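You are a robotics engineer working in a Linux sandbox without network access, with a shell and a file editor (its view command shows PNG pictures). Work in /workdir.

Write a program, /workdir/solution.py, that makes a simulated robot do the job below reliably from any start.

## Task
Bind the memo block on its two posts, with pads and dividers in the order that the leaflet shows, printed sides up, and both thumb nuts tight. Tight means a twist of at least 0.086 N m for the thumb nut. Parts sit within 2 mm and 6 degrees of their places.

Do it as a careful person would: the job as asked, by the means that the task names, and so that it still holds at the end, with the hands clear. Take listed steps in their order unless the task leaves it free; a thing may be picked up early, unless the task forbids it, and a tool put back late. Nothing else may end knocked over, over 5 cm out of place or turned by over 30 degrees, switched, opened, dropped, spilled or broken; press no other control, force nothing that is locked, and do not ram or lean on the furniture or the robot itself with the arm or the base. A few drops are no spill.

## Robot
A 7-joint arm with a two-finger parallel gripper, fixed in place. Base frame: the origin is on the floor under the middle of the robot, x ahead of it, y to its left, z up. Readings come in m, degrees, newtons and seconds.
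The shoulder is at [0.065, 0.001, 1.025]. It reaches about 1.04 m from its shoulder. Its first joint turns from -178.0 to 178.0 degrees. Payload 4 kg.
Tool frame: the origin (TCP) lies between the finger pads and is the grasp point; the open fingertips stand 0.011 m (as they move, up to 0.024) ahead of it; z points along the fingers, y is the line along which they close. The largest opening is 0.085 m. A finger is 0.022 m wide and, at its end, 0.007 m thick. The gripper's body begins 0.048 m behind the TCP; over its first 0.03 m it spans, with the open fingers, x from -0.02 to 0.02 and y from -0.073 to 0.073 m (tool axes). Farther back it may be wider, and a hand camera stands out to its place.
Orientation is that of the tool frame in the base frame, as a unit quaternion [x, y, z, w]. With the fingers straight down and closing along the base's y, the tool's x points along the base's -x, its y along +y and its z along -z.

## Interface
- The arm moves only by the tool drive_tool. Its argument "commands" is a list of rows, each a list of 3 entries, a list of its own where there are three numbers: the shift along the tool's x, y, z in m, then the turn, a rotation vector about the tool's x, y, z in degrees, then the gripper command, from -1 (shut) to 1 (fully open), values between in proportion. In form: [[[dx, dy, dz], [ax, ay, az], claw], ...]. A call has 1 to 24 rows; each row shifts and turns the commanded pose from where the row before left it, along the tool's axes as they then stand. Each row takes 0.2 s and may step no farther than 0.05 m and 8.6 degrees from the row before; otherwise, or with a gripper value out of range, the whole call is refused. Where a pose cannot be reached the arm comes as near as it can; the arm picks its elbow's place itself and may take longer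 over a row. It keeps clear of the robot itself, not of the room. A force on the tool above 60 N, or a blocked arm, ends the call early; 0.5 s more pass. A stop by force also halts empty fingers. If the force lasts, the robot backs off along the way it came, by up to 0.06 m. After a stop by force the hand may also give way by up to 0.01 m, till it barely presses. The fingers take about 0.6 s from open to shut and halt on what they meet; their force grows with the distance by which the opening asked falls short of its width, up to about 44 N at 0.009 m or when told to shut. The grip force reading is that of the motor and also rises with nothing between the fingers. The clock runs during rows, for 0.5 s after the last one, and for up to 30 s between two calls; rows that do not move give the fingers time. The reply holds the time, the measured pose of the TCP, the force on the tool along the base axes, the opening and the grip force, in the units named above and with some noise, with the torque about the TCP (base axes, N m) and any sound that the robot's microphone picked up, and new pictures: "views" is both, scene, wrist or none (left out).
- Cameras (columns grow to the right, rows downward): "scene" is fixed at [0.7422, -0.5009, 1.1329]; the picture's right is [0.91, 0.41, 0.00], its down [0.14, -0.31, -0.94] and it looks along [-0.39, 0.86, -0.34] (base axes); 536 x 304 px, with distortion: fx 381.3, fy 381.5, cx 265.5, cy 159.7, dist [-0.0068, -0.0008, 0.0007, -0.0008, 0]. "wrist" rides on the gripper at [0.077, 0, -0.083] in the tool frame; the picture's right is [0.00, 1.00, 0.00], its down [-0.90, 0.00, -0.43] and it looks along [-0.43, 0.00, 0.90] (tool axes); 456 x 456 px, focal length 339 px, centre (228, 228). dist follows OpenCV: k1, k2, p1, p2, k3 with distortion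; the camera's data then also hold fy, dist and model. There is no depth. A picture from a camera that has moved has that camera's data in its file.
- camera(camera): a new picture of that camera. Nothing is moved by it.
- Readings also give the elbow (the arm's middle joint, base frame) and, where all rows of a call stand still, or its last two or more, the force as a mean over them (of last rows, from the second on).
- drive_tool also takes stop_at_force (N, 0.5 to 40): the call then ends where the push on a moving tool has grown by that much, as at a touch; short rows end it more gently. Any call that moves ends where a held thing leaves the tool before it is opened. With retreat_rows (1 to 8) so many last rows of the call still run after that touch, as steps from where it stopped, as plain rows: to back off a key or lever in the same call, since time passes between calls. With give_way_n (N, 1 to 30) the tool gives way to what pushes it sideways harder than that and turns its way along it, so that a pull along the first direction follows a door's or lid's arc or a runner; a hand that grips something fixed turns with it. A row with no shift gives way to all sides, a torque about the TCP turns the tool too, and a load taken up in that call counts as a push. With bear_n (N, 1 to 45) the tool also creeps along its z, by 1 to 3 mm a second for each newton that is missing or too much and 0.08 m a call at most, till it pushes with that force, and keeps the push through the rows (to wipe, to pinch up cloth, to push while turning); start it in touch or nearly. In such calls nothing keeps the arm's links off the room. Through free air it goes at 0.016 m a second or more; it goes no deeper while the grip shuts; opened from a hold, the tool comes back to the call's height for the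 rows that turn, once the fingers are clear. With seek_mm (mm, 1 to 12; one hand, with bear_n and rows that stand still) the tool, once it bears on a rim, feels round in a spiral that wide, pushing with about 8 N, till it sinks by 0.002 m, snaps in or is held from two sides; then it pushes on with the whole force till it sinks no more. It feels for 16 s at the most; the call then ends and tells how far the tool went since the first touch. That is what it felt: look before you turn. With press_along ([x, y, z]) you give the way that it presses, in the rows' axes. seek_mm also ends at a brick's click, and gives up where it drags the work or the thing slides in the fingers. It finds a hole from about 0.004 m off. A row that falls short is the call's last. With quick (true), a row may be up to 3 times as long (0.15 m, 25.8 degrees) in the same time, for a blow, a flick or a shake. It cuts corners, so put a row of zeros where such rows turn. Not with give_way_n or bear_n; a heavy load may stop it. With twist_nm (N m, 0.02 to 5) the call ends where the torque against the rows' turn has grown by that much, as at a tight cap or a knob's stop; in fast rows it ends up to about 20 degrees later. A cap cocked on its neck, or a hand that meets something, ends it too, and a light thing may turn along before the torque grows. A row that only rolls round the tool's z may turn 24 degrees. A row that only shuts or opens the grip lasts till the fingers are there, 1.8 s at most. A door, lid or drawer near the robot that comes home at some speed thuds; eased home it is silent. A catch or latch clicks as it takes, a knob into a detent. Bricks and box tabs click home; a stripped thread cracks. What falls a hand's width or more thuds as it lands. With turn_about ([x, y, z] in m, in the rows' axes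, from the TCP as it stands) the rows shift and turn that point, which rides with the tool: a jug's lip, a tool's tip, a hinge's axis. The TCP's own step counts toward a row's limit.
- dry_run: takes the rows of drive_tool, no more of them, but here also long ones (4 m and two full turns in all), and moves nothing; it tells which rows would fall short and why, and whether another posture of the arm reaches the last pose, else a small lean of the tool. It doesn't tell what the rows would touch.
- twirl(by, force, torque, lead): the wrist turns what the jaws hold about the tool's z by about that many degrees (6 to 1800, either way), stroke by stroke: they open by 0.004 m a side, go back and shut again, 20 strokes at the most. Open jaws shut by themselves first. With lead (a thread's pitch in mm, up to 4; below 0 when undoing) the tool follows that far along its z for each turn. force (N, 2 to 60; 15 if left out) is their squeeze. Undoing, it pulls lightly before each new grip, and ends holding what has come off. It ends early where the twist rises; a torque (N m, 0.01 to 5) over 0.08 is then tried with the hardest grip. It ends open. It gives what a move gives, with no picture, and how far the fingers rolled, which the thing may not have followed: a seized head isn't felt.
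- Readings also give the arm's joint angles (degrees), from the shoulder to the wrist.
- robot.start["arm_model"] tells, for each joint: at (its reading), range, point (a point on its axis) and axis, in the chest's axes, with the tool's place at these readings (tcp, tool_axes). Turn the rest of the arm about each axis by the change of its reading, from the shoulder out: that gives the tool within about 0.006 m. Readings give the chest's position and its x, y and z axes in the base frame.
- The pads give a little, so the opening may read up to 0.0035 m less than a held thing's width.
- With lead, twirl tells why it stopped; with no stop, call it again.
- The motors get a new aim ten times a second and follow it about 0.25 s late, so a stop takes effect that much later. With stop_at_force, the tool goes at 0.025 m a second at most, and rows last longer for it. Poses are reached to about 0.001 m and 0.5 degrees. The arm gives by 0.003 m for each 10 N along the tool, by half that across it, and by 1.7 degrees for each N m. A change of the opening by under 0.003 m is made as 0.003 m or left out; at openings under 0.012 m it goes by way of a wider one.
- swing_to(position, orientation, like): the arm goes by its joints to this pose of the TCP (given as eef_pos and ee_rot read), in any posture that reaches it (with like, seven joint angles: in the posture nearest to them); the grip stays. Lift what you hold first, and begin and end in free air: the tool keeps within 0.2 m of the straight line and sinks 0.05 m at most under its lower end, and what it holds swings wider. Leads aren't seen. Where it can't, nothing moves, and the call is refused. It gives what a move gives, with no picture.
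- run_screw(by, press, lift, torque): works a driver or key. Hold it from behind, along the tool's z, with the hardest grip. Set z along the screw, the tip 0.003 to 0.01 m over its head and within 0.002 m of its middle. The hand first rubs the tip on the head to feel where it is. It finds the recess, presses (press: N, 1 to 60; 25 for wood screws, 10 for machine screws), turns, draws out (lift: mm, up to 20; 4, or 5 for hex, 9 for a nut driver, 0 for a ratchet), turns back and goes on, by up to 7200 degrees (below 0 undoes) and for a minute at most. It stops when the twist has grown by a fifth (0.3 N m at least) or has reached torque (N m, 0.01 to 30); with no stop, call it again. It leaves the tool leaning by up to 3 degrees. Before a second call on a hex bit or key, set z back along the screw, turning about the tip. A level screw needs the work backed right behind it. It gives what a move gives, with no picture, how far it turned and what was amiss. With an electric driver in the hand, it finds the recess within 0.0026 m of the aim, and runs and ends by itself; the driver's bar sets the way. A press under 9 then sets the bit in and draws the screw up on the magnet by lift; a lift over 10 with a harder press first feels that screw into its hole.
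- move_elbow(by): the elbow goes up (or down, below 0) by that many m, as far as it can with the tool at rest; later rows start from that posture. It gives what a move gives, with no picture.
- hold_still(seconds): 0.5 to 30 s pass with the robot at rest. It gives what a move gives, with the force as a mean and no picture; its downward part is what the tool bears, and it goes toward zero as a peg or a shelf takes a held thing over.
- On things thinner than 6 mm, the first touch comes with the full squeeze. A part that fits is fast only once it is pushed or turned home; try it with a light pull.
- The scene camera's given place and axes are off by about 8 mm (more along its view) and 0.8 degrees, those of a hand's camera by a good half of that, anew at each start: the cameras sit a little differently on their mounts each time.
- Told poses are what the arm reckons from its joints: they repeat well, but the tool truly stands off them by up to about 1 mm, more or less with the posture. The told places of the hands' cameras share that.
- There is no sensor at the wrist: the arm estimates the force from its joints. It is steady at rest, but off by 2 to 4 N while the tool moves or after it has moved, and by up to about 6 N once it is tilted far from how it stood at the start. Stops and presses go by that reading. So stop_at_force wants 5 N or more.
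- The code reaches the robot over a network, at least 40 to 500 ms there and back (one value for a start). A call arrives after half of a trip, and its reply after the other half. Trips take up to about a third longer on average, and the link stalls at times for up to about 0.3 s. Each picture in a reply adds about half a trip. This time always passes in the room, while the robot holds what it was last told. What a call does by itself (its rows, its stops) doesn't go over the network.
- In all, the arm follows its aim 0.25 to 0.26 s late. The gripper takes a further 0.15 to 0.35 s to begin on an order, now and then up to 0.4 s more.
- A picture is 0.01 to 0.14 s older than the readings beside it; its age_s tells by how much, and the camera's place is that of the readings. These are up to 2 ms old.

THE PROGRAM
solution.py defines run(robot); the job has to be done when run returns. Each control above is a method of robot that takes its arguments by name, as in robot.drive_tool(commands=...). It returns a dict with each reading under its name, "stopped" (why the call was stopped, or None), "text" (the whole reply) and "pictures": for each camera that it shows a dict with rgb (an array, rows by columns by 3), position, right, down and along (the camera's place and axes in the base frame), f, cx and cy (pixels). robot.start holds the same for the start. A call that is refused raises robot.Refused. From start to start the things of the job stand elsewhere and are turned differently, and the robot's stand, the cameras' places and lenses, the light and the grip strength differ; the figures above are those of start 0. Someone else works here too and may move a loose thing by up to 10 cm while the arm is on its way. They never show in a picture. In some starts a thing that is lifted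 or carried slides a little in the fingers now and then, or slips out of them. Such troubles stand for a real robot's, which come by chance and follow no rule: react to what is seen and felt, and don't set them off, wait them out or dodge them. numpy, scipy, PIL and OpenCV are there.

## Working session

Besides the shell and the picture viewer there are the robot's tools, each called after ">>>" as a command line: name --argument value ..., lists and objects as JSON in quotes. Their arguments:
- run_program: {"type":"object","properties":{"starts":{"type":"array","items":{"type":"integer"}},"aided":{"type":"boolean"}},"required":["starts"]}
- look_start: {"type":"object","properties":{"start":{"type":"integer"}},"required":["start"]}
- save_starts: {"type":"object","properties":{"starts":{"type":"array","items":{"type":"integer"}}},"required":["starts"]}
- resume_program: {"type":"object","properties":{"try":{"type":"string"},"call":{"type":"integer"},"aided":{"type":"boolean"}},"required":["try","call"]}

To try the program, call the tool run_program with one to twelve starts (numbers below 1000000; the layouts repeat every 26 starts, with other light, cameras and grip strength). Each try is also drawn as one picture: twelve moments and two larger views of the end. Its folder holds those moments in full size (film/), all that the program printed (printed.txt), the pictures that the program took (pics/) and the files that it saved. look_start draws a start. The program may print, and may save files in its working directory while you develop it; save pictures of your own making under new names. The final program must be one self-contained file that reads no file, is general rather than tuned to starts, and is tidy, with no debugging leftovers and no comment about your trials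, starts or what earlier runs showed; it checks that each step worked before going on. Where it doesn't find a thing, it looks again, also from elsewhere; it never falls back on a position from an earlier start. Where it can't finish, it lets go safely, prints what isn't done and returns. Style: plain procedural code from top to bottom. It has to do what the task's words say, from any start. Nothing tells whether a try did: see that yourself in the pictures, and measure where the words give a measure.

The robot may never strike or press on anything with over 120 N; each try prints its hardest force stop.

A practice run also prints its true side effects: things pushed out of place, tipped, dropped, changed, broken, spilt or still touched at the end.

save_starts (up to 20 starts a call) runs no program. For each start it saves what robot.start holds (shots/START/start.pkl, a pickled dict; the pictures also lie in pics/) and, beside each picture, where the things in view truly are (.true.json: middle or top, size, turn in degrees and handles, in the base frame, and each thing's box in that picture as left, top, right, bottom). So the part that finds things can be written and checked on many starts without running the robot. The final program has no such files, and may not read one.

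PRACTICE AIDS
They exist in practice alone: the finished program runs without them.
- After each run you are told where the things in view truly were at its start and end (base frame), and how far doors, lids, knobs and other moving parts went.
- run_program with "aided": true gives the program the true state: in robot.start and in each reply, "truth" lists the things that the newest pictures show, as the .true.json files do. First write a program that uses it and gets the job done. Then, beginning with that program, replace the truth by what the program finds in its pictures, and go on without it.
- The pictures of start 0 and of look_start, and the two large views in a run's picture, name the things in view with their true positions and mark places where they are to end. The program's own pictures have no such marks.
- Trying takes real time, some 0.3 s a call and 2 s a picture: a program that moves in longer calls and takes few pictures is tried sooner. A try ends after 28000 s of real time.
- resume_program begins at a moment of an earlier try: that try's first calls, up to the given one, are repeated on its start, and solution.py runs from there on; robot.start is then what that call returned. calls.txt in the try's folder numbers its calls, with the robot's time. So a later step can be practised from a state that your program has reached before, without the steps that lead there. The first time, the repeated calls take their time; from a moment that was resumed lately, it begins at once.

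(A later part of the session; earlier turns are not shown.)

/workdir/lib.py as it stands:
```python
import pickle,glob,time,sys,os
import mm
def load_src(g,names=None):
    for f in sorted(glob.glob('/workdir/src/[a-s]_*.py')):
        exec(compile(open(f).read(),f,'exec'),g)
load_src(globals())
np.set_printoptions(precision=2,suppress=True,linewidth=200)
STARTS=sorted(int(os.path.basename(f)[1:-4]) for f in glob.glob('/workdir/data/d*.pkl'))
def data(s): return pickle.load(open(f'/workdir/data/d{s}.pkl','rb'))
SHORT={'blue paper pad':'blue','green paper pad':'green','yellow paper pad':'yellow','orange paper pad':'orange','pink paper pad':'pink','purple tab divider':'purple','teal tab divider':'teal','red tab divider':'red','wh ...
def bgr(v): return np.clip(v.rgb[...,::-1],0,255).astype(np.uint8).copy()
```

```bash
cd /workdir; cat src/e_cam.py src/f_shapes.py src/g_see.py src/h_find.py
```

```text
# ---------------------------------------------------------------- pictures

def make_view(picture, gap):
    """A picture with the told place of its camera and a mask of what the fingers leave free."""
    axes = Rotation.from_matrix(np.c_[picture['right'], picture['down'], picture['along']]).as_matrix()
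    told = pose(picture['position'], axes)
    view = Record(rgb=np.asarray(picture['rgb'], np.float32), told=told, camera=told, f=picture['f'],
                  centre=np.array([picture['cx'], picture['cy']]) - 0.5)
    view.tool = told @ inverse(pose(CAMERA_AT, CAMERA_AXES))
    view.gap = gap
    return view


def project(view, points):
    local = apply(inverse(view.camera), points)
    return view.centre + view.f * local[..., :2] / np.maximum(local[..., 2:], 0.005)


def rays(camera, view, pixels):
    return unit(np.c_[(pixels - view.centre) / view.f, np.ones(len(pixels))] @ camera[:3, :3].T)


def sample(image, pixels):
    """The image's values at the pixels, which form an array of rows by columns by 2; zero outside."""
    return cv2.remap(image, pixels.astype(np.float32), None, cv2.INTER_LINEAR)


def crossing(pair, mount):
    """For spots that two views share: by how much their rays miss each other, and where they cross."""
    A, B = nudged(pair.a.told, mount), nudged(pair.b.told, mount)
    ray_a, ray_b = rays(A, pair.a, pair.at_a), rays(B, pair.b, pair.at_b)
    normal, baseline = np.cross(ray_a, ray_b), B[:3, 3] - A[:3, 3]
    size = np.linalg.norm(normal, axis=1) + 1e-9
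    depth = np.sum(np.cross(baseline, ray_b) * normal, axis=1) / size ** 2
    return normal @ baseline / size, A[:3, 3] + depth[:, None] * ray_a


def shared_spots(views):
    """Matches small features between all pairs of views."""
    sift = cv2.SIFT_create(contrastThreshold=0.015)
    spots, pairs = [], []
    for view in views:
        grey = cv2.cvtColor(view.rgb.astype(np.uint8), cv2.COLOR_RGB2GRAY)
        points, looks = sift.detectAndCompute(grey, cv2.erode(clear_of(view, ()), np.ones((15, 15))).astype(np.uint8))
        at = np.array([point.pt for point in points]) - 0.25
        for other, other_at, other_looks in spots:
            found = [m for m, second in cv2.BFMatcher().knnMatch(looks, other_looks, 2) if m.distance < 0.7 * second.distance]
            pair = Record(a=view, b=other, at_a=at[[m.queryIdx for m in found]], at_b=other_at[[m.trainIdx for m in found]])
            miss, places = crossing(pair, np.zeros(6))
            good = (abs(miss) < 0.02) & (abs(places[:, 2] - TABLE_Z - 0.13) < 0.17)
            good &= np.linalg.norm(places - view.told[:3, 3], axis=1) > 0.12
            pair.at_a, pair.at_b = pair.at_a[good], pair.at_b[good]
            pairs.append(pair)
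        spots.append((view, at, looks))
    return [pair for pair in pairs if len(pair.at_a) > 3]


def find_fingertips(views):
    """The two open fingertips in the camera's told axes, and the rays along which the views show them."""
    view, shifts = views[0], grid((20, 20), 0.2)[..., :2].reshape(201, 201, 2)
    edges = np.mean([np.linalg.norm(np.gradient(v.rgb, axis=(0, 1)), axis=(0, 3)) ** 0.5 for v in views], axis=0)
    outline = np.vstack([np.linspace(start, end, 8) for start, end in FINGERTIP_EDGES])
    tips, seen = [], []
    for side in (-1, 1):
        points = apply(view.tool, (outline + (0, view.gap / 2, tip_ahead(view.gap))) * (1, side, 1))
        score = sum(sample(edges, pixel + shifts) for pixel in project(view, points))
        tips.append(points.mean(axis=0))
        seen.append(project(view, tips[-1]) + shifts.reshape(-1, 2)[np.argmax(score)])
    return apply(inverse(view.told), tips), rays(np.eye(4), view, np.array(seen))


def fit_mount(views, pairs, level_pairs=(), level=0.0):
    """How the hand camera sits off its told place, as a shift and a turn in its own axes.
    The shared spots tell the turn, and with that the fingertips tell the shift. Spots of level pairs lie at that height."""
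    def mount_with(turned):
        across = [np.eye(3) - np.outer(ray, ray) for ray in Rotation.from_rotvec(turned).apply(sights)]
        return np.r_[np.linalg.solve(sum(across), across[0] @ tips[0] + across[1] @ tips[1]), turned]

    def misses(turned):
        mount = mount_with(turned)
        heights = [crossing(pair, mount)[1][:, 2] - level for pair in level_pairs]
        apart = [crossing(pair, mount)[0] for pair in [*pairs, *level_pairs]]
        return np.concatenate(apart + heights + [turned / 40]) / MM

    mount = np.zeros(6)
    for tolerance in (4.0, 1.0, 0.3):
        tips, sights = find_fingertips(views)
        mount = mount_with(least_squares(misses, mount[3:], loss='cauchy', f_scale=tolerance, x_scale=0.01).x)
        for view in views:
            view.camera = nudged(view.told, mount)
    return mount




# ---------------------------------------------------------------- the things of the job

def straight_rim(start, end, spacing):
    """Points along an edge that has the thing on its left, and their outward normals."""
    start, end = np.array([*start, 0.0]), np.array([*end, 0.0])
    count = max(2, int(np.linalg.norm(end - start) / spacing))
    points = start + np.linspace(0, 1, count + 2)[1:-1, None] * (end - start)
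    return np.c_[points, np.tile(unit(np.cross(end - start, UP)), (count, 1))]


def round_rim(middle, radius, count, outward):
    spokes = np.array([toward(a) for a in np.arange(count) * 360 / count])
    return np.c_[np.array([*middle, 0.0]) + radius * spokes, spokes * outward]


def make_thing(name, colours, size, holes=(), bore=0.0031, tab=None):
    """A flat thing. Its pose is that of the middle of its top face; x is its length, and holes lie toward +y."""
    x, y = size[0] / 2, size[1] / 2
    bulge = [] if tab is None else [(tab - 0.012, -y), (tab - 0.012, -y - 0.008), (tab + 0.012, -y - 0.008), (tab + 0.012, -y)]
    corners = [(-x, -y), *bulge, (x, -y), (x, y), (-x, y)]
    rim = [straight_rim(a, b, x / 20) for a, b in zip(corners, corners[1:] + corners[:1])]
    if name == 'nut':
        rim = [round_rim((0, 0), x - 0.5 * MM, 48, 1)]
    shades = PALE if name in ('white', 'cover', 'strip', 'nut', 'base') else ()
    return Record(name=name, colours=[LABELS.index(c) for c in colours], shades=[LABELS.index(c) for c in shades],
                  half=np.array([x, y]), thick=size[2], tab=tab, holes=np.array([(*h, 0.0) for h in holes]), rim=np.vstack(rim),
                  bores=np.vstack([np.zeros((0, 6))] + [round_rim(h, bore, 16, -1) for h in holes]),
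                  pose=None, last_seen=None, failed=[])


def make_parts():
    """The flat parts that go on the posts, by name."""
    holes = [(-POST_X, HOLE_Y), (POST_X, HOLE_Y)]
    parts = [make_thing(colour, [colour] + ['brass'] * (colour == 'yellow'), (0.12, 0.052, 0.004), holes) for colour in PADS]
    parts += [make_thing(colour, [colour], (0.12, 0.052, 0.002), holes, tab=tab) for colour, tab in TAB_MIDDLES.items()]
    parts += [make_thing('cover', ['cream'], (0.12, 0.052, 0.0024), holes),
              make_thing('strip', BRASSY, (0.112, 0.014, 0.002), [(-POST_X, 0), (POST_X, 0)], bore=0.0033)]
    return {part.name: part for part in parts}


def make_nut():
    return make_thing('nut', (*BRASSY, 'cream', 'white', 'orange'), (0.022, 0.022, 0.013))


def grid(half, spacing):
    """Points that fill a rectangle about the origin, as rows by columns by 3."""
    x, y = (np.linspace(-h, h, 2 * int(round(h / spacing)) + 1) for h in half)
    return np.dstack([*np.meshgrid(x, y), np.zeros((len(y), len(x)))])


def corners_of(low, high):
    return np.array([(x, y, z) for x in (low[0], high[0]) for y in (low[1], high[1]) for z in (low[2], high[2])])


def box_of(thing, T):
    below = thing.half + [0, 0.008 * (thing.tab is not None)]
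    return apply(T, corners_of([*-below, -thing.thick], [*thing.half, 0]))


def finger_boxes(gap):
    """The corners of the boxes that hold the fingers, in the tool's axes."""
    tip, inner = tip_ahead(gap), gap / 2
    boxes = [corners_of((-0.011, inner, tip - 0.038), (0.011, inner + 0.007, tip)),
             corners_of((-0.011, inner + 0.007, tip - 0.045), (0.011, inner + 0.018, tip - 0.014)),
             corners_of((-0.018, inner, tip - 0.075), (0.018, inner + 0.028, tip - 0.044))]
    return boxes + [box * [1, -1, 1] for box in boxes]


# ---------------------------------------------------------------- colours

def log_colours(view):
    levels = np.log(cv2.GaussianBlur(view.rgb, (0, 0), 0.7) + 6)
    return np.dstack([levels[..., 0] - levels[..., 1], levels[..., 2] - levels[..., 1], levels[..., 1]])


def table_colour(views):
    """The green of the table in this light: the commonest greenish colour of the views."""
    pixels = np.vstack([log_colours(view)[::4, ::4].reshape(-1, 3) for view in views])
    pixels = pixels[(pixels[:, 0] < -0.04) & (pixels[:, 1] < -0.04) & (pixels[:, 2] > 4.0)]
    colour = np.median(pixels, axis=0)
    return np.median(pixels[np.linalg.norm(pixels[:, :2] - colour[:2], axis=1) < 0.06], axis=0)


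def label_view(view, table):
    """Gives each pixel its odds of showing each colour."""
    red, blue, level = np.moveaxis(log_colours(view) - table.astype(np.float32), 2, 0)
    spread = 0.036 + 0.02 * np.clip(-level, 0, 2)
    odds = []
    for name, shades in COLOURS.items():
        reds, blues, levels = np.array(shades).T
        off = np.hypot(red - np.interp(level, levels, reds), blue - np.interp(level, levels, blues))
        off = off / spread / (1 + 1.2 * np.hypot(reds[2] - 0.1, blues[2] - 0.05) * (name not in ('green', 'blue')))
        beyond = (level - np.clip(level, levels[0], levels[-1])) / 0.12
        odds.append(((1 + (off ** 2 + beyond ** 2) / 6) ** -4).astype(np.float32))
    odds = np.array(odds) / (np.sum(odds, axis=0) + 0.004)
    brightest = np.maximum(cv2.blur(view.rgb, (5, 5)).max(axis=(0, 1)), 225)
    glare = np.clip((np.sort(view.rgb - brightest, axis=2)[..., 1] + 12) / 8, 0, 1) * np.clip((view.rgb.min(axis=2) - 180) / 30, 0, 1)
    view.odds = np.round(np.concatenate([odds, glare[None]]) * 255).astype(np.uint8)


def odds_of(view, colours):
    return np.minimum(view.odds[colours].sum(axis=0, dtype=np.float32) / 255, 1)


def clear_of(view, boxes):
    """A mask of the pixels that neither the fingers nor these boxes hide. With None for the boxes, nothing is hidden."""
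    mask = np.ones(view.rgb.shape[:2], np.uint8)
    for box in [] if boxes is None else [*(apply(view.tool, b) for b in finger_boxes(view.gap)), *boxes]:
        depths = apply(inverse(view.camera), box)[:, 2] - 0.01
        cuts = [a + (b - a) * p / (p - q) for a, p in zip(box, depths) for b, q in zip(box, depths) if p > 0 > q]
        front = np.array([*box[depths > 0], *cuts])
        if len(front) > 2:
            cv2.fillConvexPoly(mask, cv2.convexHull(np.round(project(view, front)).astype(np.int32)), 0)
    return mask.astype(np.float32)


# ---------------------------------------------------------------- finding things in pictures

def mosaic(views, points, layers, hiders=()):
    """What the views show at these points: the mean of each layer (a picture made from a view), and where any view reaches."""
    sums, weights = np.zeros((len(layers), *points.shape[:2]), np.float32), np.zeros(points.shape[:2], np.float32)
    for view in views:
        pixels = project(view, points)
        weight = sample(clear_of(view, hiders), pixels)
        for total, layer in zip(sums, layers):
            total += weight * sample(layer(view), pixels)
        weights += weight
    return (*(sums / np.maximum(weights, 1e-3)), weights > 0.5)


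def stencils(thing, yaw, step, margin):
    """The thing's face and a band around it, as they lie at this yaw."""
    points = grid([np.ceil((np.hypot(*thing.half) + margin) / step) * step] * 2, step) @ turn('z', yaw)
    outside = (abs(points[..., :2]) - thing.half).max(axis=2)
    if thing.name == 'nut':
        outside = np.linalg.norm(points, axis=2) - thing.half[0]
    face, band = outside < -step / 4, (outside > step) & (outside < margin)
    return (face / face.sum()).astype(np.float32), (band / band.sum()).astype(np.float32)


def search(thing, points, face_score, band_score, yaws=None):
    """Slides the thing's outline over a mosaic of points; gives the best score and its pose."""
    step = points[0, 1, 0] - points[0, 0, 0]
    if yaws is None:
        yaws = [0] if thing.name == 'nut' else np.arange(0, 180, min(5, np.degrees(3 * step / thing.half[0])))
    found = []
    for yaw in yaws:
        face, band = stencils(thing, yaw, step, max(0.009, 4 * step))
        score = (cv2.filter2D(face_score, -1, face, borderType=cv2.BORDER_CONSTANT)
                 + cv2.filter2D(band_score, -1, band, borderType=cv2.BORDER_CONSTANT))
        at = np.unravel_index(np.argmax(score), score.shape)
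        found.append((float(score[at]), pose(points[at], turn('z', yaw))))
    return max(found, key=lambda entry: entry[0])


def edge_matches(thing, T, view, own, clear, reach, with_bores):
    """Looks across the thing's outline for the nearest edges at which its colour ends."""
    rim = np.vstack([thing.rim, thing.bores]) if with_bores else thing.rim
    points, normals = rim[:, :3].copy(), rim[:, 3:]
    side_shows = np.sum(normals * (apply(inverse(T), view.camera[:3, 3]) - points), axis=1) > 0
    top = project(view, apply(T, points))
    points[side_shows, 2] -= thing.thick * (thing.name not in ('nut', 'base'))
    pixels = project(view, apply(T, points))
    along = unit(project(view, apply(T, points + np.cross(UP, normals) * MM)) - pixels)
    across = along[:, ::-1] * [-1, 1]
    offsets = np.arange(-reach - 3, reach + 3.1, 0.5)
    lines = pixels[:, None] + offsets[:, None] * across[:, None]
    colours = sum(sample(view.rgb, lines + k * along[:, None]) for k in (-1, 0, 1)) / 3
    slope = np.linalg.norm(colours[:, 2:] - colours[:, :-2], axis=2)
    slope = np.pad(slope, ((0, 0), (1, 1)), mode='edge')
    inside = sample(own, lines)
    inner, outer = (inside[:, :-12] + inside[:, 2:-10]) / 2, np.minimum(inside[:, 12:], inside[:, 10:-2])
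    peak = (slope[:, 6:-6] >= slope[:, 5:-7]) & (slope[:, 6:-6] >= slope[:, 7:-5])
    score = peak * slope[:, 6:-6] * (0.1 + inner) * (1.25 - outer) / (1 + (offsets[6:-6] / reach) ** 2)
    rows, at = np.arange(len(points)), np.argmax(score, axis=1)
    before, middle, after = (slope[rows, at + 6 + k] for k in (-1, 0, 1))
    offset = offsets[at + 6] + 0.25 * (before - after) / np.minimum(before - 2 * middle + after, -1e-6)
    visible = sample(clear, lines[:, [0, len(offsets) // 2, -1]]).min(axis=1) > 0.99
    good = visible & (score[rows, at] > 3) & (inner[rows, at] > 0.2)
    side = np.abs(np.sum((pixels - top) * across, axis=1))
    weight = np.minimum(score[rows, at] / 12, 1) / (1 + np.minimum(side, 2))
    target = np.sum(pixels * across, axis=1) + offset
    return Record(view=view, points=points[good], across=across[good], target=target[good], weight=weight[good],
                  visible=visible.sum())


def fit(thing, T, views, hiders=(), slack=FREE, first_miss=0.008, with_bores=True):
    """Moves a pose till the thing's outline lies on the edges in the views; slack is how far it may be off, in its own axes.
    Gives the pose and the share of the outline in sight that lies on edges."""
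    looks = [(view, np.maximum(odds_of(view, thing.colours), 0.4 * odds_of(view, thing.shades)), clear_of(view, hiders)) for view in views]
    step, share = np.zeros(6), 0.0
    for miss in (first_miss, first_miss / 2, first_miss / 4, 0, 0):
        matches = []
        for view, own, clear in looks:
            reach = np.clip(round(miss * view.f / np.linalg.norm(view.camera[:3, 3] - T[:3, 3])), 2, 30)
            matches.append(edge_matches(thing, nudged(T, step), view, own, clear, reach, with_bores and miss < 0.003))

        def errors(step):
            moved = nudged(T, step)
            return [np.sum(project(m.view, apply(moved, m.points)) * m.across, axis=1) - m.target for m in matches]

        weights = np.concatenate([m.weight for m in matches])
        if len(weights) < 8:
            return T, 0.0
        for _ in range(4):
            error = np.concatenate(errors(step))
            slopes = np.array([np.concatenate(errors(step + d)) - error for d in np.eye(6) * 1e-5]).T / 1e-5
            trust = weights ** 2 / (1 + (error / (0.5 + 250 * miss)) ** 2)
            prior = np.diag(1 / np.square(slack))
            step = step - np.linalg.solve(slopes.T @ (trust[:, None] * slopes) + prior, slopes.T @ (trust * error) + prior @ step)
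        share = np.sum(abs(np.concatenate(errors(step))) < 1.2) / max(sum(m.visible for m in matches), len(thing.rim) / 3)
    return nudged(T, step), float(share)


def half_turned(T):
    return T @ pose(np.zeros(3), turn('z', 180))


def hole_evidence(thing, T, views, hiders=()):
    """How clearly the holes, and the tab if there is one, show where this pose has them."""
    spots = np.array([np.vstack([hole + round_rim((0, 0), radius, 12, 1)[:, :3] for radius in (0.001, 0.006)]) for hole in thing.holes])
    level, own, seen = mosaic(views, apply(T, spots), [lambda v: np.log(v.rgb.sum(axis=2) + 20),
                                                       lambda v: odds_of(v, thing.colours + thing.shades)], hiders)
    contrast = np.abs(np.median(level[:, 12:], axis=1) - level[:, :12].mean(axis=1)).clip(0, 0.4)
    evidence = np.sum(contrast * own[:, 12:].mean(axis=1) * seen.all(axis=1))
    if thing.tab is not None:
        tab = grid((0.009, 0.002), 0.002) + [thing.tab, -thing.half[1] - 0.005, 0]
        evidence += 0.4 * mosaic(views, apply(T, tab), [lambda v: odds_of(v, thing.colours)], hiders)[0].mean()
    return evidence


def face_share(thing, T, views, colours, hiders=()):
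    """The share of the thing's face in sight that has these colours."""
    shows, seen = mosaic(views, apply(T, grid(thing.half * 0.72, thing.half[1] / 5)), [lambda v: odds_of(v, colours)], hiders)
    return float(shows[seen].mean()) if seen.mean() > 0.3 else 0.0


def post_scores(view, tip, shifts, length, clear):
    """How well the outline of a post lies on edges in the view, for each shift from the pose of its tip."""
    away = heading(apply(inverse(tip), view.camera[:3, 3])) + 180
    spots = [(0.0017, 0, angle) for angle in range(0, 360, 45)] + [(0.0025, 0.001, away + angle) for angle in range(-80, 81, 10)]
    spots += [(0.0025, down, away + angle) for angle in (-90, 90) for down in np.linspace(0.001, length - 0.001, 10)]
    normals = np.array([toward(angle) for _, _, angle in spots])
    points = np.array([radius * toward(angle) - down * UP for radius, down, angle in spots])
    along = unit(project(view, apply(tip, points + np.cross(UP, normals) * MM)) - project(view, apply(tip, points)))
    pixels, across = project(view, apply(tip, points + shifts.reshape(-1, 1, 3))), 0.7 * along[:, ::-1] * [-1, 1]
    slope = np.linalg.norm(sample(view.rgb, pixels + across) - sample(view.rgb, pixels - across), axis=2)
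    return np.mean(np.sqrt(slope) * sample(clear, pixels), axis=1).reshape(shifts.shape[:2])
```

```bash
cd /workdir; cat src/i_scene.py src/z_debug.py; cat dbg.py mm.py
```

```text
# ---------------------------------------------------------------- the scene

def table_bearing(picture):
    """The direction of the green table, from the scene camera's picture."""
    view = make_view(picture, FULL_GAP)
    red, blue, level = np.moveaxis(log_colours(view), 2, 0)
    points = grid((0.9, 0.9), 0.01) + TABLE_Z * UP
    green = sample(((red < -0.06) & (blue < -0.06) & (level > 3.5)).astype(np.float32), project(view, points)) > 0.5
    spots = points[green & (abs(np.linalg.norm(points[..., :2], axis=2) - 0.6) < 0.3)]
    return np.percentile(heading((spots - SHOULDER).T), [4, 96]).mean()


def find_leaflet(job, views, pairs):
    """The leaflet is the leaning plane with the most spots on it."""
    spots = np.vstack([places[abs(miss) < 1.5 * MM] for miss, places in (crossing(pair, job.mount) for pair in pairs)])
    spots = spots[spots[:, 2] > job.table_z + 0.04]
    if len(spots) < 15:
        return False
    threes = spots[np.random.default_rng(0).integers(len(spots), size=(400, 3))]
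    normals = unit(np.cross(threes[:, 1] - threes[:, 0], threes[:, 2] - threes[:, 0]))
    on_plane = abs(np.einsum('kij,kj->ki', spots - threes[:, :1], normals)) < 3 * MM
    spots = spots[on_plane[np.argmax(on_plane.sum(axis=1) * (abs(abs(normals[:, 2]) - 0.5) < 0.3))]]
    normal = np.linalg.svd(spots - spots.mean(axis=0), full_matrices=False)[2][2]
    normal *= np.sign(normal[2])
    across = unit(np.cross(UP, normal))
    plane, points = pose(spots.mean(axis=0), np.c_[across, np.cross(normal, across), normal]), grid((0.4, 0.32), 0.004)
    paper, seen = mosaic(views, apply(plane, points), [lambda v: odds_of(v, job.leaflet.colours)])
    score, T = search(job.leaflet, points, (paper - 0.3) * seen, -paper, yaws=[0])
    job.leaflet.pose, share = fit(job.leaflet, plane @ T, views, first_miss=0.012)
    return score > 0.1 and share > 0.4


def read_order(job, view):
    """The pads and dividers in the order of the leaflet's steps 2 to 10, each of which draws its part above the rest."""
    tints = log_colours(view)[..., :2].copy()
    paper = np.median(sample(tints, project(view, apply(job.leaflet.pose, grid((0.07, 0.006), 0.002) + [0.1, 0.135, 0]))), axis=(0, 1))
    drawn = []
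    for cell in range(1, 10):
        patch = grid((0.02, 0.004), 0.001) + [0.0804 * (cell % 5 - 2) + 0.001, 0.081 - 0.0875 * (cell // 5), 0]
        drawn.append(np.median(sample(tints, project(view, apply(job.leaflet.pose, patch))), axis=(0, 1)) - paper)
    names = [*PADS, *TAB_MIDDLES]
    known = np.array([np.subtract(COLOURS[name][2], COLOURS['white'][2])[:2] for name in names])
    misfit = np.linalg.norm(np.array(drawn)[:, None] - known, axis=2)
    return [names[k] for k in linear_sum_assignment(misfit ** 2)[1]]


def map_table(job, views):
    """Finds the green table and the two boards on it, and lays a grid over it and its surroundings."""
    points = grid((0.7, 0.7), 0.004) + SHOULDER * [1, 1, 0] + 0.55 * toward(job.bearing) + job.table_z * UP
    layers = [lambda v, c=c: odds_of(v, c) for c in ([LABELS.index('table')], [LABELS.index('grey')], SHEET_COLOURS)]
    green, grey, other, seen = mosaic(views, points, layers, [leaflet_box(job)])
    patches = cv2.morphologyEx((green > 0.6).astype(np.uint8), cv2.MORPH_OPEN, np.ones((3, 3)))
    count, numbers, stats, _ = cv2.connectedComponentsWithStats(patches)
    large = np.isin(numbers, [k for k in range(1, count) if stats[k, cv2.CC_STAT_AREA] > 300])
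    spots, open_to_boards = [points[large]], seen & (cv2.distanceTransform((~large).astype(np.uint8), cv2.DIST_L2, 5) < 75)
    job.boards = []
    for _ in range(2):
        board = make_thing('board', ['grey'], (0.286, 0.264, BOARD_HEIGHT))
        score, T = search(board, points + BOARD_HEIGHT * UP, (1.5 * grey + other - 0.5) * open_to_boards, 0.3 * green - grey)
        ways = [fit(board, T @ pose(np.zeros(3), turn('z', yaw)), views, [leaflet_box(job)], LEVEL, 0.012) for yaw in (0, 90)]
        board.pose, share = max(ways, key=lambda entry: entry[1])
        if score > 0.3 and share > 0.25:
            job.boards.append(board)
            spots.append(box_of(board, board.pose))
            open_to_boards &= (abs(apply(inverse(board.pose), points)[..., :2]) > board.half).any(axis=2)
    outline = cv2.convexHull(np.vstack(spots)[:, :2].astype(np.float32))[:, 0]
    middle, half = (outline.max(axis=0) + outline.min(axis=0)) / 2, np.ptp(outline, axis=0) / 2 + 0.1
    job.points = grid(np.ceil(half / 0.002) * 0.002, 0.002) + [*middle, 0]
    job.on_table = cv2.fillConvexPoly(np.zeros(job.points.shape[:2], np.uint8),
                                      ((outline - job.points[0, 0, :2]) / 0.002).astype(np.int32), 1)
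    beside = cv2.distanceTransform(1 - job.on_table, cv2.DIST_L2, 5) < 50
    job.near_table = np.maximum(job.on_table, 0.4 * beside).astype(np.float32)


def stack_height(job):
    return sum(part.thick for part in job.stack)


def leaflet_box(job):
    return apply(job.leaflet.pose, corners_of((-0.216, -0.156, -0.03), (0.216, 0.156, 0.004)))


def post_boxes(job):
    """Boxes around the posts and the nuts that are on them."""
    sizes = [(x, 0.014, 0.015) if x in job.nuts_on else (x, 0.0035, 0.001) for x in (-POST_X, POST_X)]
    return [apply(job.base.pose, corners_of((x - half, POST_Y - half, stack_height(job)), (x + half, POST_Y + half, POST_TOP + above)))
            for x, half, above in sizes]


def stack_boxes(job):
    box = corners_of((-0.062, -0.026, 0), (0.062, 0.03, stack_height(job) + MM))
    return post_boxes(job) + [apply(job.base.pose, box)] * bool(job.stack)


def scan(job, thing, views, height, hiders, near=None):
    """Where on the table the views show the thing best, as a score and a level pose. Other parts may cover some of it."""
    points, allowed = job.points + height * UP, job.near_table
    if near is not None:
        allowed = allowed * (np.linalg.norm((points - near)[..., :2], axis=2) < 0.13 + thing.half[0])
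    others = [c for c in SHEET_COLOURS if c not in thing.colours]
    own, other, seen = mosaic(views, points, [lambda v: odds_of(v, thing.colours), lambda v: odds_of(v, others)], hiders)
    spots = cv2.erode(((own > 0.5) & (allowed > 0)).astype(np.uint8), np.ones((2, 2)))
    if spots.sum() < 20:
        return 0.0, None
    left, top, width, length = cv2.boundingRect(spots)
    area = np.s_[max(top - 40, 0):top + length + 40, max(left - 40, 0):left + width + 40]
    face = (1.5 * own + 0.65 * other - 0.5) * seen * allowed
    return search(thing, points[area], face[area], -2 * (own * job.near_table)[area])


def right_way_round(thing, T, views, hiders):
    """The pose or its half turn, whichever has the holes where they show."""
    if not len(thing.holes):
        return T
    return max((T, half_turned(T)), key=lambda way: hole_evidence(thing, way, views, hiders))


def settle_pose(thing, T, views, hiders, slack):
    """Fits a thing from a rough pose."""
    T = fit(thing, T, views, hiders, slack, 0.004 if thing.name == 'nut' else 0.008, with_bores=False)[0]
    return fit(thing, right_way_round(thing, T, views, hiders), views, hiders, slack, 0.004)


def laid_flat(job, thing, T, views, hiders):
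    """A thing that seems to lie about flat on the table, a board or its rails lies exactly so."""
    levels = job.table_z + np.array([0, BOARD_HEIGHT, BOARD_HEIGHT + RAIL_HEIGHT]) + thing.thick
    level = levels[np.argmin(abs(levels - T[2, 3]))]
    if angle_between(T[:3, 2], UP) > 3 or abs(max(T[2, 3], levels[0]) - level) > 1.5 * MM:
        return T
    sight = T[:3, 3] - views[-1].camera[:3, 3]
    flat = pose(T[:3, 3] + sight * (level - T[2, 3]) / sight[2], turn('z', heading(T[:3, 0])))
    flat, share = fit(thing, flat, views, hiders, LEVEL, 0.003)
    return flat if T[2, 3] < levels[0] or share > fit(thing, T, views, hiders, FIXED, 0)[1] - 0.05 else T


def in_sight(thing, T, views, hiders=()):
    """The share of the thing's face that the views reach."""
    return mosaic(views, apply(T, grid(thing.half, thing.half[1] / 4)), [], hiders)[0].mean()


def look_alikes(job, thing):
    """Boxes around the leaflet and the other things that share a colour with this one."""
    rivals = {'strip': ('yellow', 'cover', 'white', 'nut'), 'nut': ('yellow', 'orange', 'cover', 'white', 'strip', 'nut')}
    boxes = [box_of(other, other.pose) for other in job.loose
             if other is not thing and other.pose is not None and other.name in rivals.get(thing.name, ())]
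    return [leaflet_box(job)] + [box + 0.003 * unit(box - box.mean(axis=0)) for box in boxes]


def slack_for(thing, slack):
    """The narrow strip shows too little of its roll for a fit to go by, and a nut too little of its tilt."""
    return {'strip': (*slack[:3], 0.002, *slack[4:]), 'nut': UPRIGHT}.get(thing.name, slack)


def refresh(job, views):
    """Brings the poses of the loose things up to date. One that isn't where the views should show it has no pose."""
    for thing in job.loose:
        old, hidden, is_nut = thing.pose, look_alikes(job, thing), thing.name == 'nut'
        if old is not None and old[2, 3] > job.table_z + BASE_HEIGHT + 0.002 and over_base(job, old):
            hidden += post_boxes(job)
        elif thing.shades:
            hidden += [box_of(job.base, job.base.pose)] + stack_boxes(job)
        score, T = scan(job, thing, views, job.table_z + 0.014 if old is None else old[2, 3], hidden, None if old is None else old[:3, 3])
        expected = old is not None and in_sight(thing, old, views, hidden) > (0.98 if is_nut else 0.6)
        if score < (0.4 if is_nut else 0.12 if expected or old is None else 0.55):
            thing.pose = None if expected else old
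            continue
        seen = in_sight(thing, T, views, hidden)
        plain = face_share(thing, T, views, thing.colours, hidden) * seen > (0.45 if thing.name == 'cover' else 0.65)
        starts = [T] + [old] * bool(old is not None and np.linalg.norm(old[:2, 3] - T[:2, 3]) < 0.02)
        if seen < (0.98 if is_nut else 0.75) and (is_nut or len(starts) > 1):
            continue
        fits = [settle_pose(thing, start, views, hidden, slack_for(thing, FREE if plain else NEARLY_LEVEL)) for start in starts]
        T, thing.share = max(fits, key=lambda entry: entry[1])
        if not is_nut or thing.share > 0.5 and T[2, 3] > job.table_z + 0.004:
            thing.pose, thing.last_seen = laid_flat(job, thing, T, views, hidden), T[:3, 3]


def over_base(job, T):
    return np.linalg.norm((T - job.base.pose)[:2, 3]) < 0.12


def top_of_block(job):
    """The topmost sheet of the stack, or else the base, and its place in the base's axes."""
    sheets = [part for part in job.stack if part.name != 'strip']
    return (sheets[-1], pose((0, POST_Y - HOLE_Y, sum(part.thick for part in sheets)))) if sheets else (job.base, np.eye(4))


def find_base(job, views, hiders=()):
    """Looks for the base anywhere in the views: by the topmost sheet on it, or else by its own outline and its posts."""
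    hiders, (top, place) = [leaflet_box(job), *hiders], top_of_block(job)
    score, T = scan(job, top, views, job.table_z + BASE_HEIGHT + place[2, 3], hiders)
    if score < 0.3:
        return False
    T, share = settle_pose(top, T, views, hiders, LEVEL)
    posts = np.array([[(x, POST_Y, z) for z in np.linspace(0.015, POST_TOP, 12)] for x in (-POST_X, POST_X)])
    brass = [lambda view: odds_of(view, [LABELS.index(c) for c in ('brass', 'yellow', 'orange')])]
    if not job.stack:
        T = max((T, half_turned(T)), key=lambda way: mosaic(views, apply(way, posts), brass, hiders)[0].mean())
    job.base.pose = T @ inverse(place) if share > 0.4 else job.base.pose
    return share > 0.4


def refit_base(job, view, hiders):
    """Tells whether the block stands about where it was thought to, and if so makes its pose exact by the free posts."""
    top, place = top_of_block(job)
    T, share = fit(top, job.base.pose @ place, [view], [*hiders, *post_boxes(job)], LEVEL, 0.004, with_bores=False)
    if share < 0.5 or np.linalg.norm(box_of(top, T) - box_of(top, job.base.pose @ place), axis=1).max() > 0.006:
        return False
    rough, shifts, clear = T @ inverse(place), grid((0.002, 0.002), 0.0001), clear_of(view, hiders)
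    tips = [rough @ pose((x, POST_Y, POST_TOP)) for x in (-POST_X, POST_X) if x not in job.nuts_on]
    scores = [post_scores(view, tip, shifts, min(POST_TOP - stack_height(job), 0.02), clear) - np.sum((shifts / 0.003) ** 2, axis=2) for tip in tips]
    column = np.argmax(sum(score.max(axis=0) for score in scores))
    found = [shifts[np.argmax(score[:, column]), column] for score in scores]
    twist = (found[-1][1] - found[0][1]) / (2 * POST_X)
    job.base.pose = rough @ pose(np.mean(found, axis=0) + (POST_Y * twist, 0, 0), turn('z', np.degrees(twist)))
    return True




# ==== dev only
import pickle as _pk, copy as _cp, time as _tm, traceback as _tb
np.set_printoptions(precision=2,suppress=True,linewidth=220)
_LOG=[]; _J=[None]; _SN=[]; _NV=[0]; _DEPTH=[0]
def _p(*a):
    j=_J[0]; _LOG.append(('%5.0f v%-3d '%(j.reading['clock'],_NV[0]) if j is not None and hasattr(j,'reading') else '')+' '*_DEPTH[0]+' '.join(str(x) for x in a))
def _ps(T): return 'None' if T is None else '(%.1f %.1f %.1f y%.1f t%.1f)'%(*(T[:3,3]*1000),heading(T[:3,0]),angle_between(T[:3,2],UP*np.sign(T[2,2])))
def _fm(x):
    if isinstance(x,np.ndarray) and x.shape==(4,4): return _ps(x)
    if isinstance(x,Record) and hasattr(x,'name'): return x.name
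    if isinstance(x,Record) and hasattr(x,'cost'): return 'plan(%sspin%d lean%d shift%.0f depth%.1f cost%.1f roll%.0f %s)'%('' if x.square else 'skew%d/%d '%(x.skew,x.roll),x.spin,x.lean,x.shift*1000,x.depth*1000,x.cost,roll_of(x.tool),'direct' if getattr(x,'direct',0) else 'INDIRECT')
    if isinstance(x,Record): return ''
    if isinstance(x,(float,np.floating)): return '%.2fm'%(x*1000) if abs(x)<0.1 else '%.2f'%x
    if isinstance(x,list) and x and isinstance(x[0],np.ndarray): return ''
    if isinstance(x,(list,tuple)): return '['+' '.join(_fm(y) for y in x[:4])+']'
    if isinstance(x,np.ndarray): return ''
    return str(x)
def _snap(tag):
    j=_J[0]; _SN.append((tag,_NV[0],_cp.deepcopy({k:v for k,v in vars(j).items() if k not in('robot','reading','points','on_table','near_table')})))
def _wrap(name,pre=False,post=None,snap=False):
    f=globals()[name]
    def g(*a,**k):
        if a and isinstance(a[0],Record) and hasattr(a[0],'robot'): _J[0]=a[0]
        if snap: _snap(name+' '+' '.join(_fm(x) for x in a[1:2]))
        if pre: _p(name,*[_fm(x) for x in a[1:]]); _DEPTH[0]+=1
        try: r=f(*a,**k)
        finally: _DEPTH[0]-=pre
        e=post(r,*a) if post else ''
        if e is not None: _p(name,*([] if pre else [_fm(x) for x in a[1:2]]),'->',_fm(r),e)
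        return r
    globals()[name]=g
_GAPS=[]
def _look(r,*a): _NV[0]+=1; _GAPS.append(r.gap)
def _st(j): return 'gap%.1f F%.0f'%(j.reading['finger_gap']*1000,j.reading['grip_force'])
_wrap('look',post=_look)
for _n in('take_stock','look_for','look_for_base','set_down','hover_over_posts','press_down','thread_on','screw_on','swing'): _wrap(_n,True,snap=True)
_wrap('pick_up',True,snap=True,post=lambda r,j,*a:_st(j))
_wrap('calibrate_at_base',post=lambda r,j,*a:'mount %s %s table %.1f base %s'%(j.mount[:3]*1000,np.degrees(j.mount[3:]),j.table_z*1000,_ps(j.base.pose)))
_wrap('best_grasp',snap=True,post=lambda r,j,t,*a:_ps(t.pose)+' sh%.2f'%getattr(t,'share',0))
_wrap('lying_on',post=lambda r,*a:'' if r else None)
_wrap('ease_down',post=lambda r,j,g,s,d:'of %.1f miss %s F%s'%(d*1000,((apply(g,s)-apply(j.tool,s))[:,:2]*1000).ravel(),j.reading['contact_force']))
_wrap('feel',post=lambda r,j,*a:('touch' if 'as much' in str(j.reading['stopped']) else '')+' z%.1f'%(j.tool[2,3]*1000))
_wrap('refit_held',snap=True,post=lambda r,j,*a:_ps(j.grip)+' '+_st(j)+' sh%.2f %.2f'%getattr(j,'dbg',(0,0)))
_wrap('refit_base',snap=True,post=lambda r,j,*a:_ps(j.base.pose))
_wrap('screw_on',post=lambda r,j,*a:str(getattr(j,'dbg2','')))
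_wrap('find_base',post=lambda r,j,*a:_ps(j.base.pose))
_wrap('is_seated',snap=True,post=lambda r,j,p:'flat%.2f free%.2f off%.1f shows%.2f tilt%.1f dz%.1f base %s'%(*(np.array(p.off)*(1,1,1000,1,1,1000)),_ps(j.base.pose)))
_wrap('route',post=lambda r,j,a,b:None if r is not None else 'NO ROUTE to '+_ps(b))
def _fol(r,j,path,*a):
    q=j.reading['joint angles']
    if not r and 'as much as was asked' not in str(j.reading['stopped']): _p('SHORT %s want %s at %s %s'%(str(j.reading['stopped'] or j.reading['text'].replace('\n','|'))[:150],_ps(path[-1]),_ps(j.tool),q))
    elif q[5]<5 or abs(q[2])>75 or abs(q[4])>100 or abs(q[6])>170: _p('ODD',q,'bend %.0f roll %.0f'%(bend_of(j.tool),roll_of(j.tool)))
_wrap('follow',post=_fol)
_wrap('parking_pose')
_wrap('read_order',post=lambda r,*a:'' if r!='blue purple green teal yellow red orange white pink'.split() else None)
_run=run
def run(robot):
    t0=_tm.process_time(); tw=robot.twirl
    class R:
        def __getattr__(s,n): return getattr(robot,n)
        def twirl(s,**k):
            r=tw(**k); _p('twirl',r['stopped'],'z%.1f'%(r['eef_pos'][2]*1000),r.get('fingers rolled'),r['contact_force'],r.get('sound','')); return r
    try: _run(R())
    except Exception: _p(_tb.format_exc()); print(_tb.format_exc()[-500:])
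    j=_J[0]; open('log.txt','w').write('\n'.join(_LOG)+'\n')
    _pk.dump(dict(snaps=_SN,gaps=_GAPS,fixed={k:getattr(j,k,None) for k in('on_table','near_table')},origin=j.points[0,0] if hasattr(j,'points') else None),open('snaps.pkl','wb'))
    print('stack',len(j.stack),'nuts',len(j.nuts_on),'views',_NV[0],'cpu',round(_tm.process_time()-t0))
from lib import *
import json,copy
class Run:
    def __init__(s,d):
        s.d=sorted(glob.glob(f'/workdir/runs/*{d}'))[-1]; s.S=pickle.load(open(s.d+'/snaps.pkl','rb')); s.pics=sorted(glob.glob(s.d+'/pics/*_wrist.png'),key=lambda f:int(os.path.basename(f).split('_')[0]))
        s.pics=[p for p in s.pics if not os.path.basename(p).startswith('000')]
    def job(s,n,tag=''):
        c=[x for x in s.S['snaps'] if x[1]==n and x[0].startswith(tag)] or [x for x in s.S['snaps'] if x[1]<=n and x[0].startswith(tag)][-1:]
        j=Record(**copy.deepcopy(c[0][2]),**s.S['fixed']); h,w=j.on_table.shape
        j.points=np.dstack([*np.meshgrid(np.arange(w)*0.002,np.arange(h)*0.002),np.zeros((h,w))])+s.S['origin']; return j
    def view(s,n,j):
        f=s.pics[n-1]; p=json.load(open(f[:-4]+'.json')); p=p.get('camera',p) if isinstance(p.get('camera'),dict) else p; p['rgb']=cv2.imread(f)[...,::-1]
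        g=s.S['gaps'][n-1] if 'gaps' in s.S else (2*j.held.half[1] if j.held else j.gap)
        v=make_view(p,g); v.camera=nudged(v.told,j.mount); label_view(v,j.green); return v
def get(j,name): return [t for t in j.loose+j.stack+([j.held] if j.held else []) if t.name==name][0]
def dots(im,uv,c,k=1,r=5):
    for q in uv: cv2.circle(im,tuple(np.round(((q+.5)*k-.5)*8).astype(int).clip(-9999,99999).tolist()),r,c,-1,cv2.LINE_AA,3)
def overlay(v,things,hiders=(),k=1,matches=True):
    im=cv2.resize(bgr(v),None,fx=k,fy=k,interpolation=cv2.INTER_CUBIC); cl=clear_of(v,hiders)
    if len(hiders): im[cv2.resize(cl,None,fx=k,fy=k)<0.5]//=2
    for p,T in things:
        if T is None: continue
        dots(im,project(v,apply(T,np.vstack([p.rim,p.bores])[:,:3])),(0,255,255),k,4)
        if matches:
            m=edge_matches(p,T,v,odds_of(v,p.colours),cl,3,True); uv=project(v,apply(T,m.points)); e=m.target-np.sum(uv*m.across,1)
            q=uv+m.across*e[:,None]; dots(im,q[abs(e)<1.2],(0,255,0),k,7); dots(im,q[abs(e)>=1.2],(0,0,255),k,7)
    return im
def scene(v,j,k=1): return overlay(v,[(t,t.pose) for t in j.loose],k=k,matches=False)
import sys,cv2,numpy as np
def mont(files,out,cols=3,scale=1.0,crop=None):
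    ims=[]
    for f in files:
        im=cv2.imread(f) if isinstance(f,str) else f
        if crop: im=im[crop[1]:crop[3],crop[0]:crop[2]]
        im=cv2.resize(im,None,fx=scale,fy=scale,interpolation=cv2.INTER_CUBIC if scale>1 else cv2.INTER_AREA)
        if isinstance(f,str): cv2.putText(im,f.split('/')[-1][:3],(3,14),0,0.5,(0,255,255),1)
        ims.append(im)
    h=max(i.shape[0] for i in ims);w=max(i.shape[1] for i in ims)
    ims=[cv2.copyMakeBorder(i,0,h-i.shape[0],0,w-i.shape[1],0) for i in ims]
    while len(ims)%cols: ims.append(np.zeros_like(ims[0]))
    cv2.imwrite(out,np.vstack([np.hstack(ims[i:i+cols]) for i in range(0,len(ims),cols)]))
if __name__=='__main__':
    d=sys.argv[1]; cols=int(sys.argv[2]); sc=float(sys.argv[3])
    import glob
    mont([sorted(glob.glob(f'{d}/pics/{int(n):03d}_wrist.png'))[0] for n in sys.argv[4:]],'/workdir/tmp/m.png',cols,sc)
```

```bash
cd /workdir; N=60 ./show.sh 123; grep -n "v11[6-9]\|v12[0-9]" runs/023_start116/log.txt | cut -c1-200 | head -40
```

```text
== runs/023_start123
  163 v24  best_grasp green -> plan(skew20/0 spin180 lean14 shift0 depth3.8 cost8.5 roll-154 INDIRECT) (66.8 448.6 755.1 y111.5 t15.4) sh0.95
  172 v25  best_grasp green -> plan(skew20/0 spin180 lean14 shift0 depth3.7 cost8.6 roll-153 INDIRECT) (67.4 448.7 755.9 y111.6 t14.0) sh0.75
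  190 v25  SHORT clock: 189.7|eef_pos: [0.0647, 0.4467, 0.777]|ee_rot: [0.892, -0.42, 0.156, -0.062]|contact_force: [1.3, -1.6, 0.9]|mean force: [1.32, -1.59, 0.92]|ft wa
  199 v26  look_for -> True
  202 v27  best_grasp green -> plan(spin180 lean14 shift16 depth2.7 cost4.8 roll-159 direct) (46.3 439.6 750.0 y130.4 t16.3) sh0.71
  208 v27  SHORT clock: 207.9|eef_pos: [0.0254, 0.4397, 0.8026]|ee_rot: [0.91, -0.377, 0.15, -0.083]|contact_force: [0.2, -1.9, 1.1]|mean force: [0.22, -1.93, 1.14]|ft wa
  210 v27  SHORT clock: 209.7|eef_pos: [0.0254, 0.4396, 0.8025]|ee_rot: [0.91, -0.377, 0.15, -0.083]|contact_force: [0.3, -1.9, 1.1]|mean force: [0.24, -1.94, 1.12]|ft wa
  217 v27  SHORT clock: 216.6|eef_pos: [0.0785, 0.4175, 0.8443]|ee_rot: [0.887, -0.429, 0.148, -0.079]|contact_force: [-0.4, -1.5, 2.2]|mean force: [-0.34, -1.61, 2.15 wa
  221 v28  best_grasp green -> plan(spin180 lean14 shift0 depth2.5 cost4.4 roll-158 direct) (46.3 439.8 750.2 y130.4 t16.3) sh0.64
  227 v28  SHORT clock: 226.9|eef_pos: [0.035, 0.4277, 0.8042]|ee_rot: [0.915, -0.367, 0.15, -0.079]|contact_force: [0.8, -1.5, 1.9]|mean force: [0.79, -1.41, 1.8]|ft_ wa
  229 v28  SHORT clock: 228.7|eef_pos: [0.035, 0.4277, 0.8042]|ee_rot: [0.915, -0.367, 0.15, -0.079]|contact_force: [0.7, -1.5, 1.8]|mean force: [0.81, -1.43, 1.79]|ft wa
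  235 v28  SHORT clock: 235.3|eef_pos: [0.0862, 0.4078, 0.8438]|ee_rot: [0.886, -0.432, 0.148, -0.076]|contact_force: [1.1, -0.5, 0.1]|mean force: [1.09, -0.43, -0.03] wa
  253 v31  ODD [24.3, 32.3, -84.1, 112.9, 37.1, 52.7, -6.6] bend 44 roll 34
  254 v32  look_for -> True
  258 v33  best_grasp green -> plan(skew20/0 spin0 lean14 shift38 depth3.1 cost8.7 roll58 INDIRECT) (46.6 440.3 749.7 y130.7 t13.5) sh0.94
  263 v34  best_grasp green -> plan(skew28/0 spin0 lean14 shift33 depth4.0 cost8.3 roll67 INDIRECT) (46.8 440.4 749.9 y130.7 t12.4) sh0.86
  274 v34  SHORT clock: 273.7|eef_pos: [0.0191, 0.4649, 0.7702]|ee_rot: [0.169, 0.978, 0.111, -0.051]|contact_force: [-2.3, -2.6, 9.5]|mean force: [-2.33, -4.15, 12.24 wa
  275 v34  SHORT stopped in row 3: the held thing left the tool; the commanded pose is now the measured one want (17.8 463.8 802.2 y161.2 t14.0) at (20.7 463.2 773.0 y161
  280 v34  ODD [25.1, 39.9, -83.9, 105.9, 35.7, 60.1, 23.3] bend 52 roll 65
  280 v35  look_for -> True
  284 v36  best_grasp green -> plan(spin180 lean14 shift0 depth2.7 cost4.1 roll-157 direct) (50.3 441.8 750.4 y130.6 t15.0) sh0.95
  293 v36  ODD [110.8, 40.5, 7.2, 103.9, 21.4, 44.4, -172.6] bend 43 roll -157
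  294 v37  best_grasp green -> plan(spin180 lean14 shift0 depth3.1 cost3.7 roll-156 direct) (50.5 441.9 750.7 y130.6 t14.3) sh0.66
  297 v37  ODD [111.0, 40.8, 8.1, 103.4, 19.8, 44.8, -171.1] bend 43 roll -157
  310 v38  refit_held  -> 2.02m (-5.4 0.0 19.8 y179.9 t14.3) gap52.1 F17 sh0.41 0.64
  336 v42  is_seated green -> [True True] flat0.54 free0.54 off0.6 shows0.51 tilt1.7 dz1.8 base (410.6 363.4 766.0 y-74.9 t0.0)
  390 v51  refit_base  -> False (410.6 363.4 766.0 y-74.9 t0.0)
  390 v51  find_base [] -> False (410.6 363.4 766.0 y-74.9 t0.0)
  394 v52  find_base [] -> False (410.6 363.4 766.0 y-74.9 t0.0)
  398 v53  find_base [] -> False (410.6 363.4 766.0 y-74.9 t0.0)
  401 v54  look_for_base -> True
  406 v55  refit_base  -> False (410.1 363.7 766.0 y-75.1 t0.0)
  406 v55  find_base [] -> False (410.1 363.7 766.0 y-75.1 t0.0)
  409 v56  find_base [] -> False (410.1 363.7 766.0 y-75.1 t0.0)
  412 v57  find_base [] -> False (410.1 363.7 766.0 y-75.1 t0.0)
  416 v58  look_for_base -> True
  421 v59  refit_base  -> False (409.8 363.8 766.0 y-75.0 t0.0)
  421 v59  find_base [] -> False (409.8 363.8 766.0 y-75.0 t0.0)
  424 v60  find_base [] -> False (409.8 363.8 766.0 y-75.0 t0.0)
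  427 v61  find_base [] -> False (409.8 363.8 766.0 y-75.0 t0.0)
  430 v62  look_for_base -> True
  434 v63  refit_base  -> False (410.0 364.1 766.0 y-75.1 t0.0)
  434 v63  find_base [] -> False (410.0 364.1 766.0 y-75.1 t0.0)
  437 v64  find_base [] -> False (410.0 364.1 766.0 y-75.1 t0.0)
  440 v65  find_base [] -> False (410.0 364.1 766.0 y-75.1 t0.0)
  444 v66  look_for_base -> True
  444 v66  hover_over_posts -> None
  453 v67  thread_on -> False
  474 v71  refit_base  -> False (409.8 363.8 766.0 y-75.2 t0.0)
  474 v71  find_base [] -> False (409.8 363.8 766.0 y-75.2 t0.0)
  477 v72  find_base [] -> False (409.8 363.8 766.0 y-75.2 t0.0)
  480 v73  find_base [] -> False (409.8 363.8 766.0 y-75.2 t0.0)
  484 v74  look_for_base -> True
  488 v75  refit_base  -> False (409.6 363.8 766.0 y-75.1 t0.0)
  488 v75  find_base [] -> False (409.6 363.8 766.0 y-75.1 t0.0)
  491 v76  find_base [] -> False (409.6 363.8 766.0 y-75.1 t0.0)
  494 v77  find_base [] -> False (409.6 363.8 766.0 y-75.1 t0.0)
  497 v78  look_for_base -> True
  501 v79  refit_base  -> False (409.9 363.8 766.0 y-75.1 t0.0)
  501 v79  find_base [] -> False (409.9 363.8 766.0 y-75.1 t0.0) 
..307
257:  804 v116  best_grasp nut -> plan(spin30 lean0 shift0 depth9.5 cost0.0 roll1 direct) (492.4 267.4 753.4 y2.7 t0.0) sh0.85
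258:  811 v116  feel  -> 0.34m  z768.0
259:  815 v117  refit_held  -> 0.12m (-0.2 0.1 14.6 y35.7 t0.2) gap21.9 F20 sh0.88 0.98
260:  815 v117 pick_up -> True gap21.9 F20
261:  815 v117 screw_on
262:  815 v117  hover_over_posts
263:  818 v118   refit_held  -> 0.00m (-0.2 0.1 14.6 y35.7 t0.2) gap21.9 F20 sh0.96 0.98
264:  818 v118   refit_base  -> True (555.1 415.6 766.3 y-24.5 t0.0)
265:  820 v119   refit_held  -> 0.00m (-0.2 0.1 14.6 y35.7 t0.2) gap21.9 F20 sh0.98 1.00
266:  820 v119  hover_over_posts -> (530.3 447.9 840.4 y43.6 t0.0) 
267:  829 v119  ease_down (530.3 447.9 840.4 y43.6 t0.0) -> 8.53m of 10.0 miss [ 0.13 -0.26] F[-0.8, 0.0, 5.0]
268:  841 v119  twirl None z828.3 890.0 [1.0, 0.8, 1.4] 
269:  902 v119  twirl None z826.3 900.0 [1.2, 1.5, -0.2] 
270:  974 v119  twirl the twist at the wrist rose to the torque asked for z826.2 271.0 [0.9, 1.8, 0.2] 
271: 1016 v120 screw_on -> True 
272: 1016 v120 screw_on -> True (5.725, 0.9791666666666666, array([0.18, 0.33]))
273: 1016 v120 pick_up nut True
274: 1019 v121  best_grasp nut -> plan(spin15 lean0 shift0 depth9.5 cost0.0 roll-4 direct) (515.4 202.6 766.4 y4.9 t0.0) sh0.98
275: 1022 v122 pick_up -> False gap32.7 F0
276: 1022 v122 pick_up nut True
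277: 1024 v123  best_grasp nut -> plan(spin15 lean0 shift0 depth9.5 cost0.0 roll-6 direct) (515.8 202.0 766.4 y2.9 t0.0) sh0.94
278: 1027 v124  best_grasp nut -> plan(spin15 lean0 shift0 depth8.0 cost0.0 roll5 direct) (516.8 202.2 753.4 y13.4 t0.0) sh0.65
279: 1036 v124  feel  -> 0.01m  z769.1
280: 1040 v125 Traceback (most recent call last):
```

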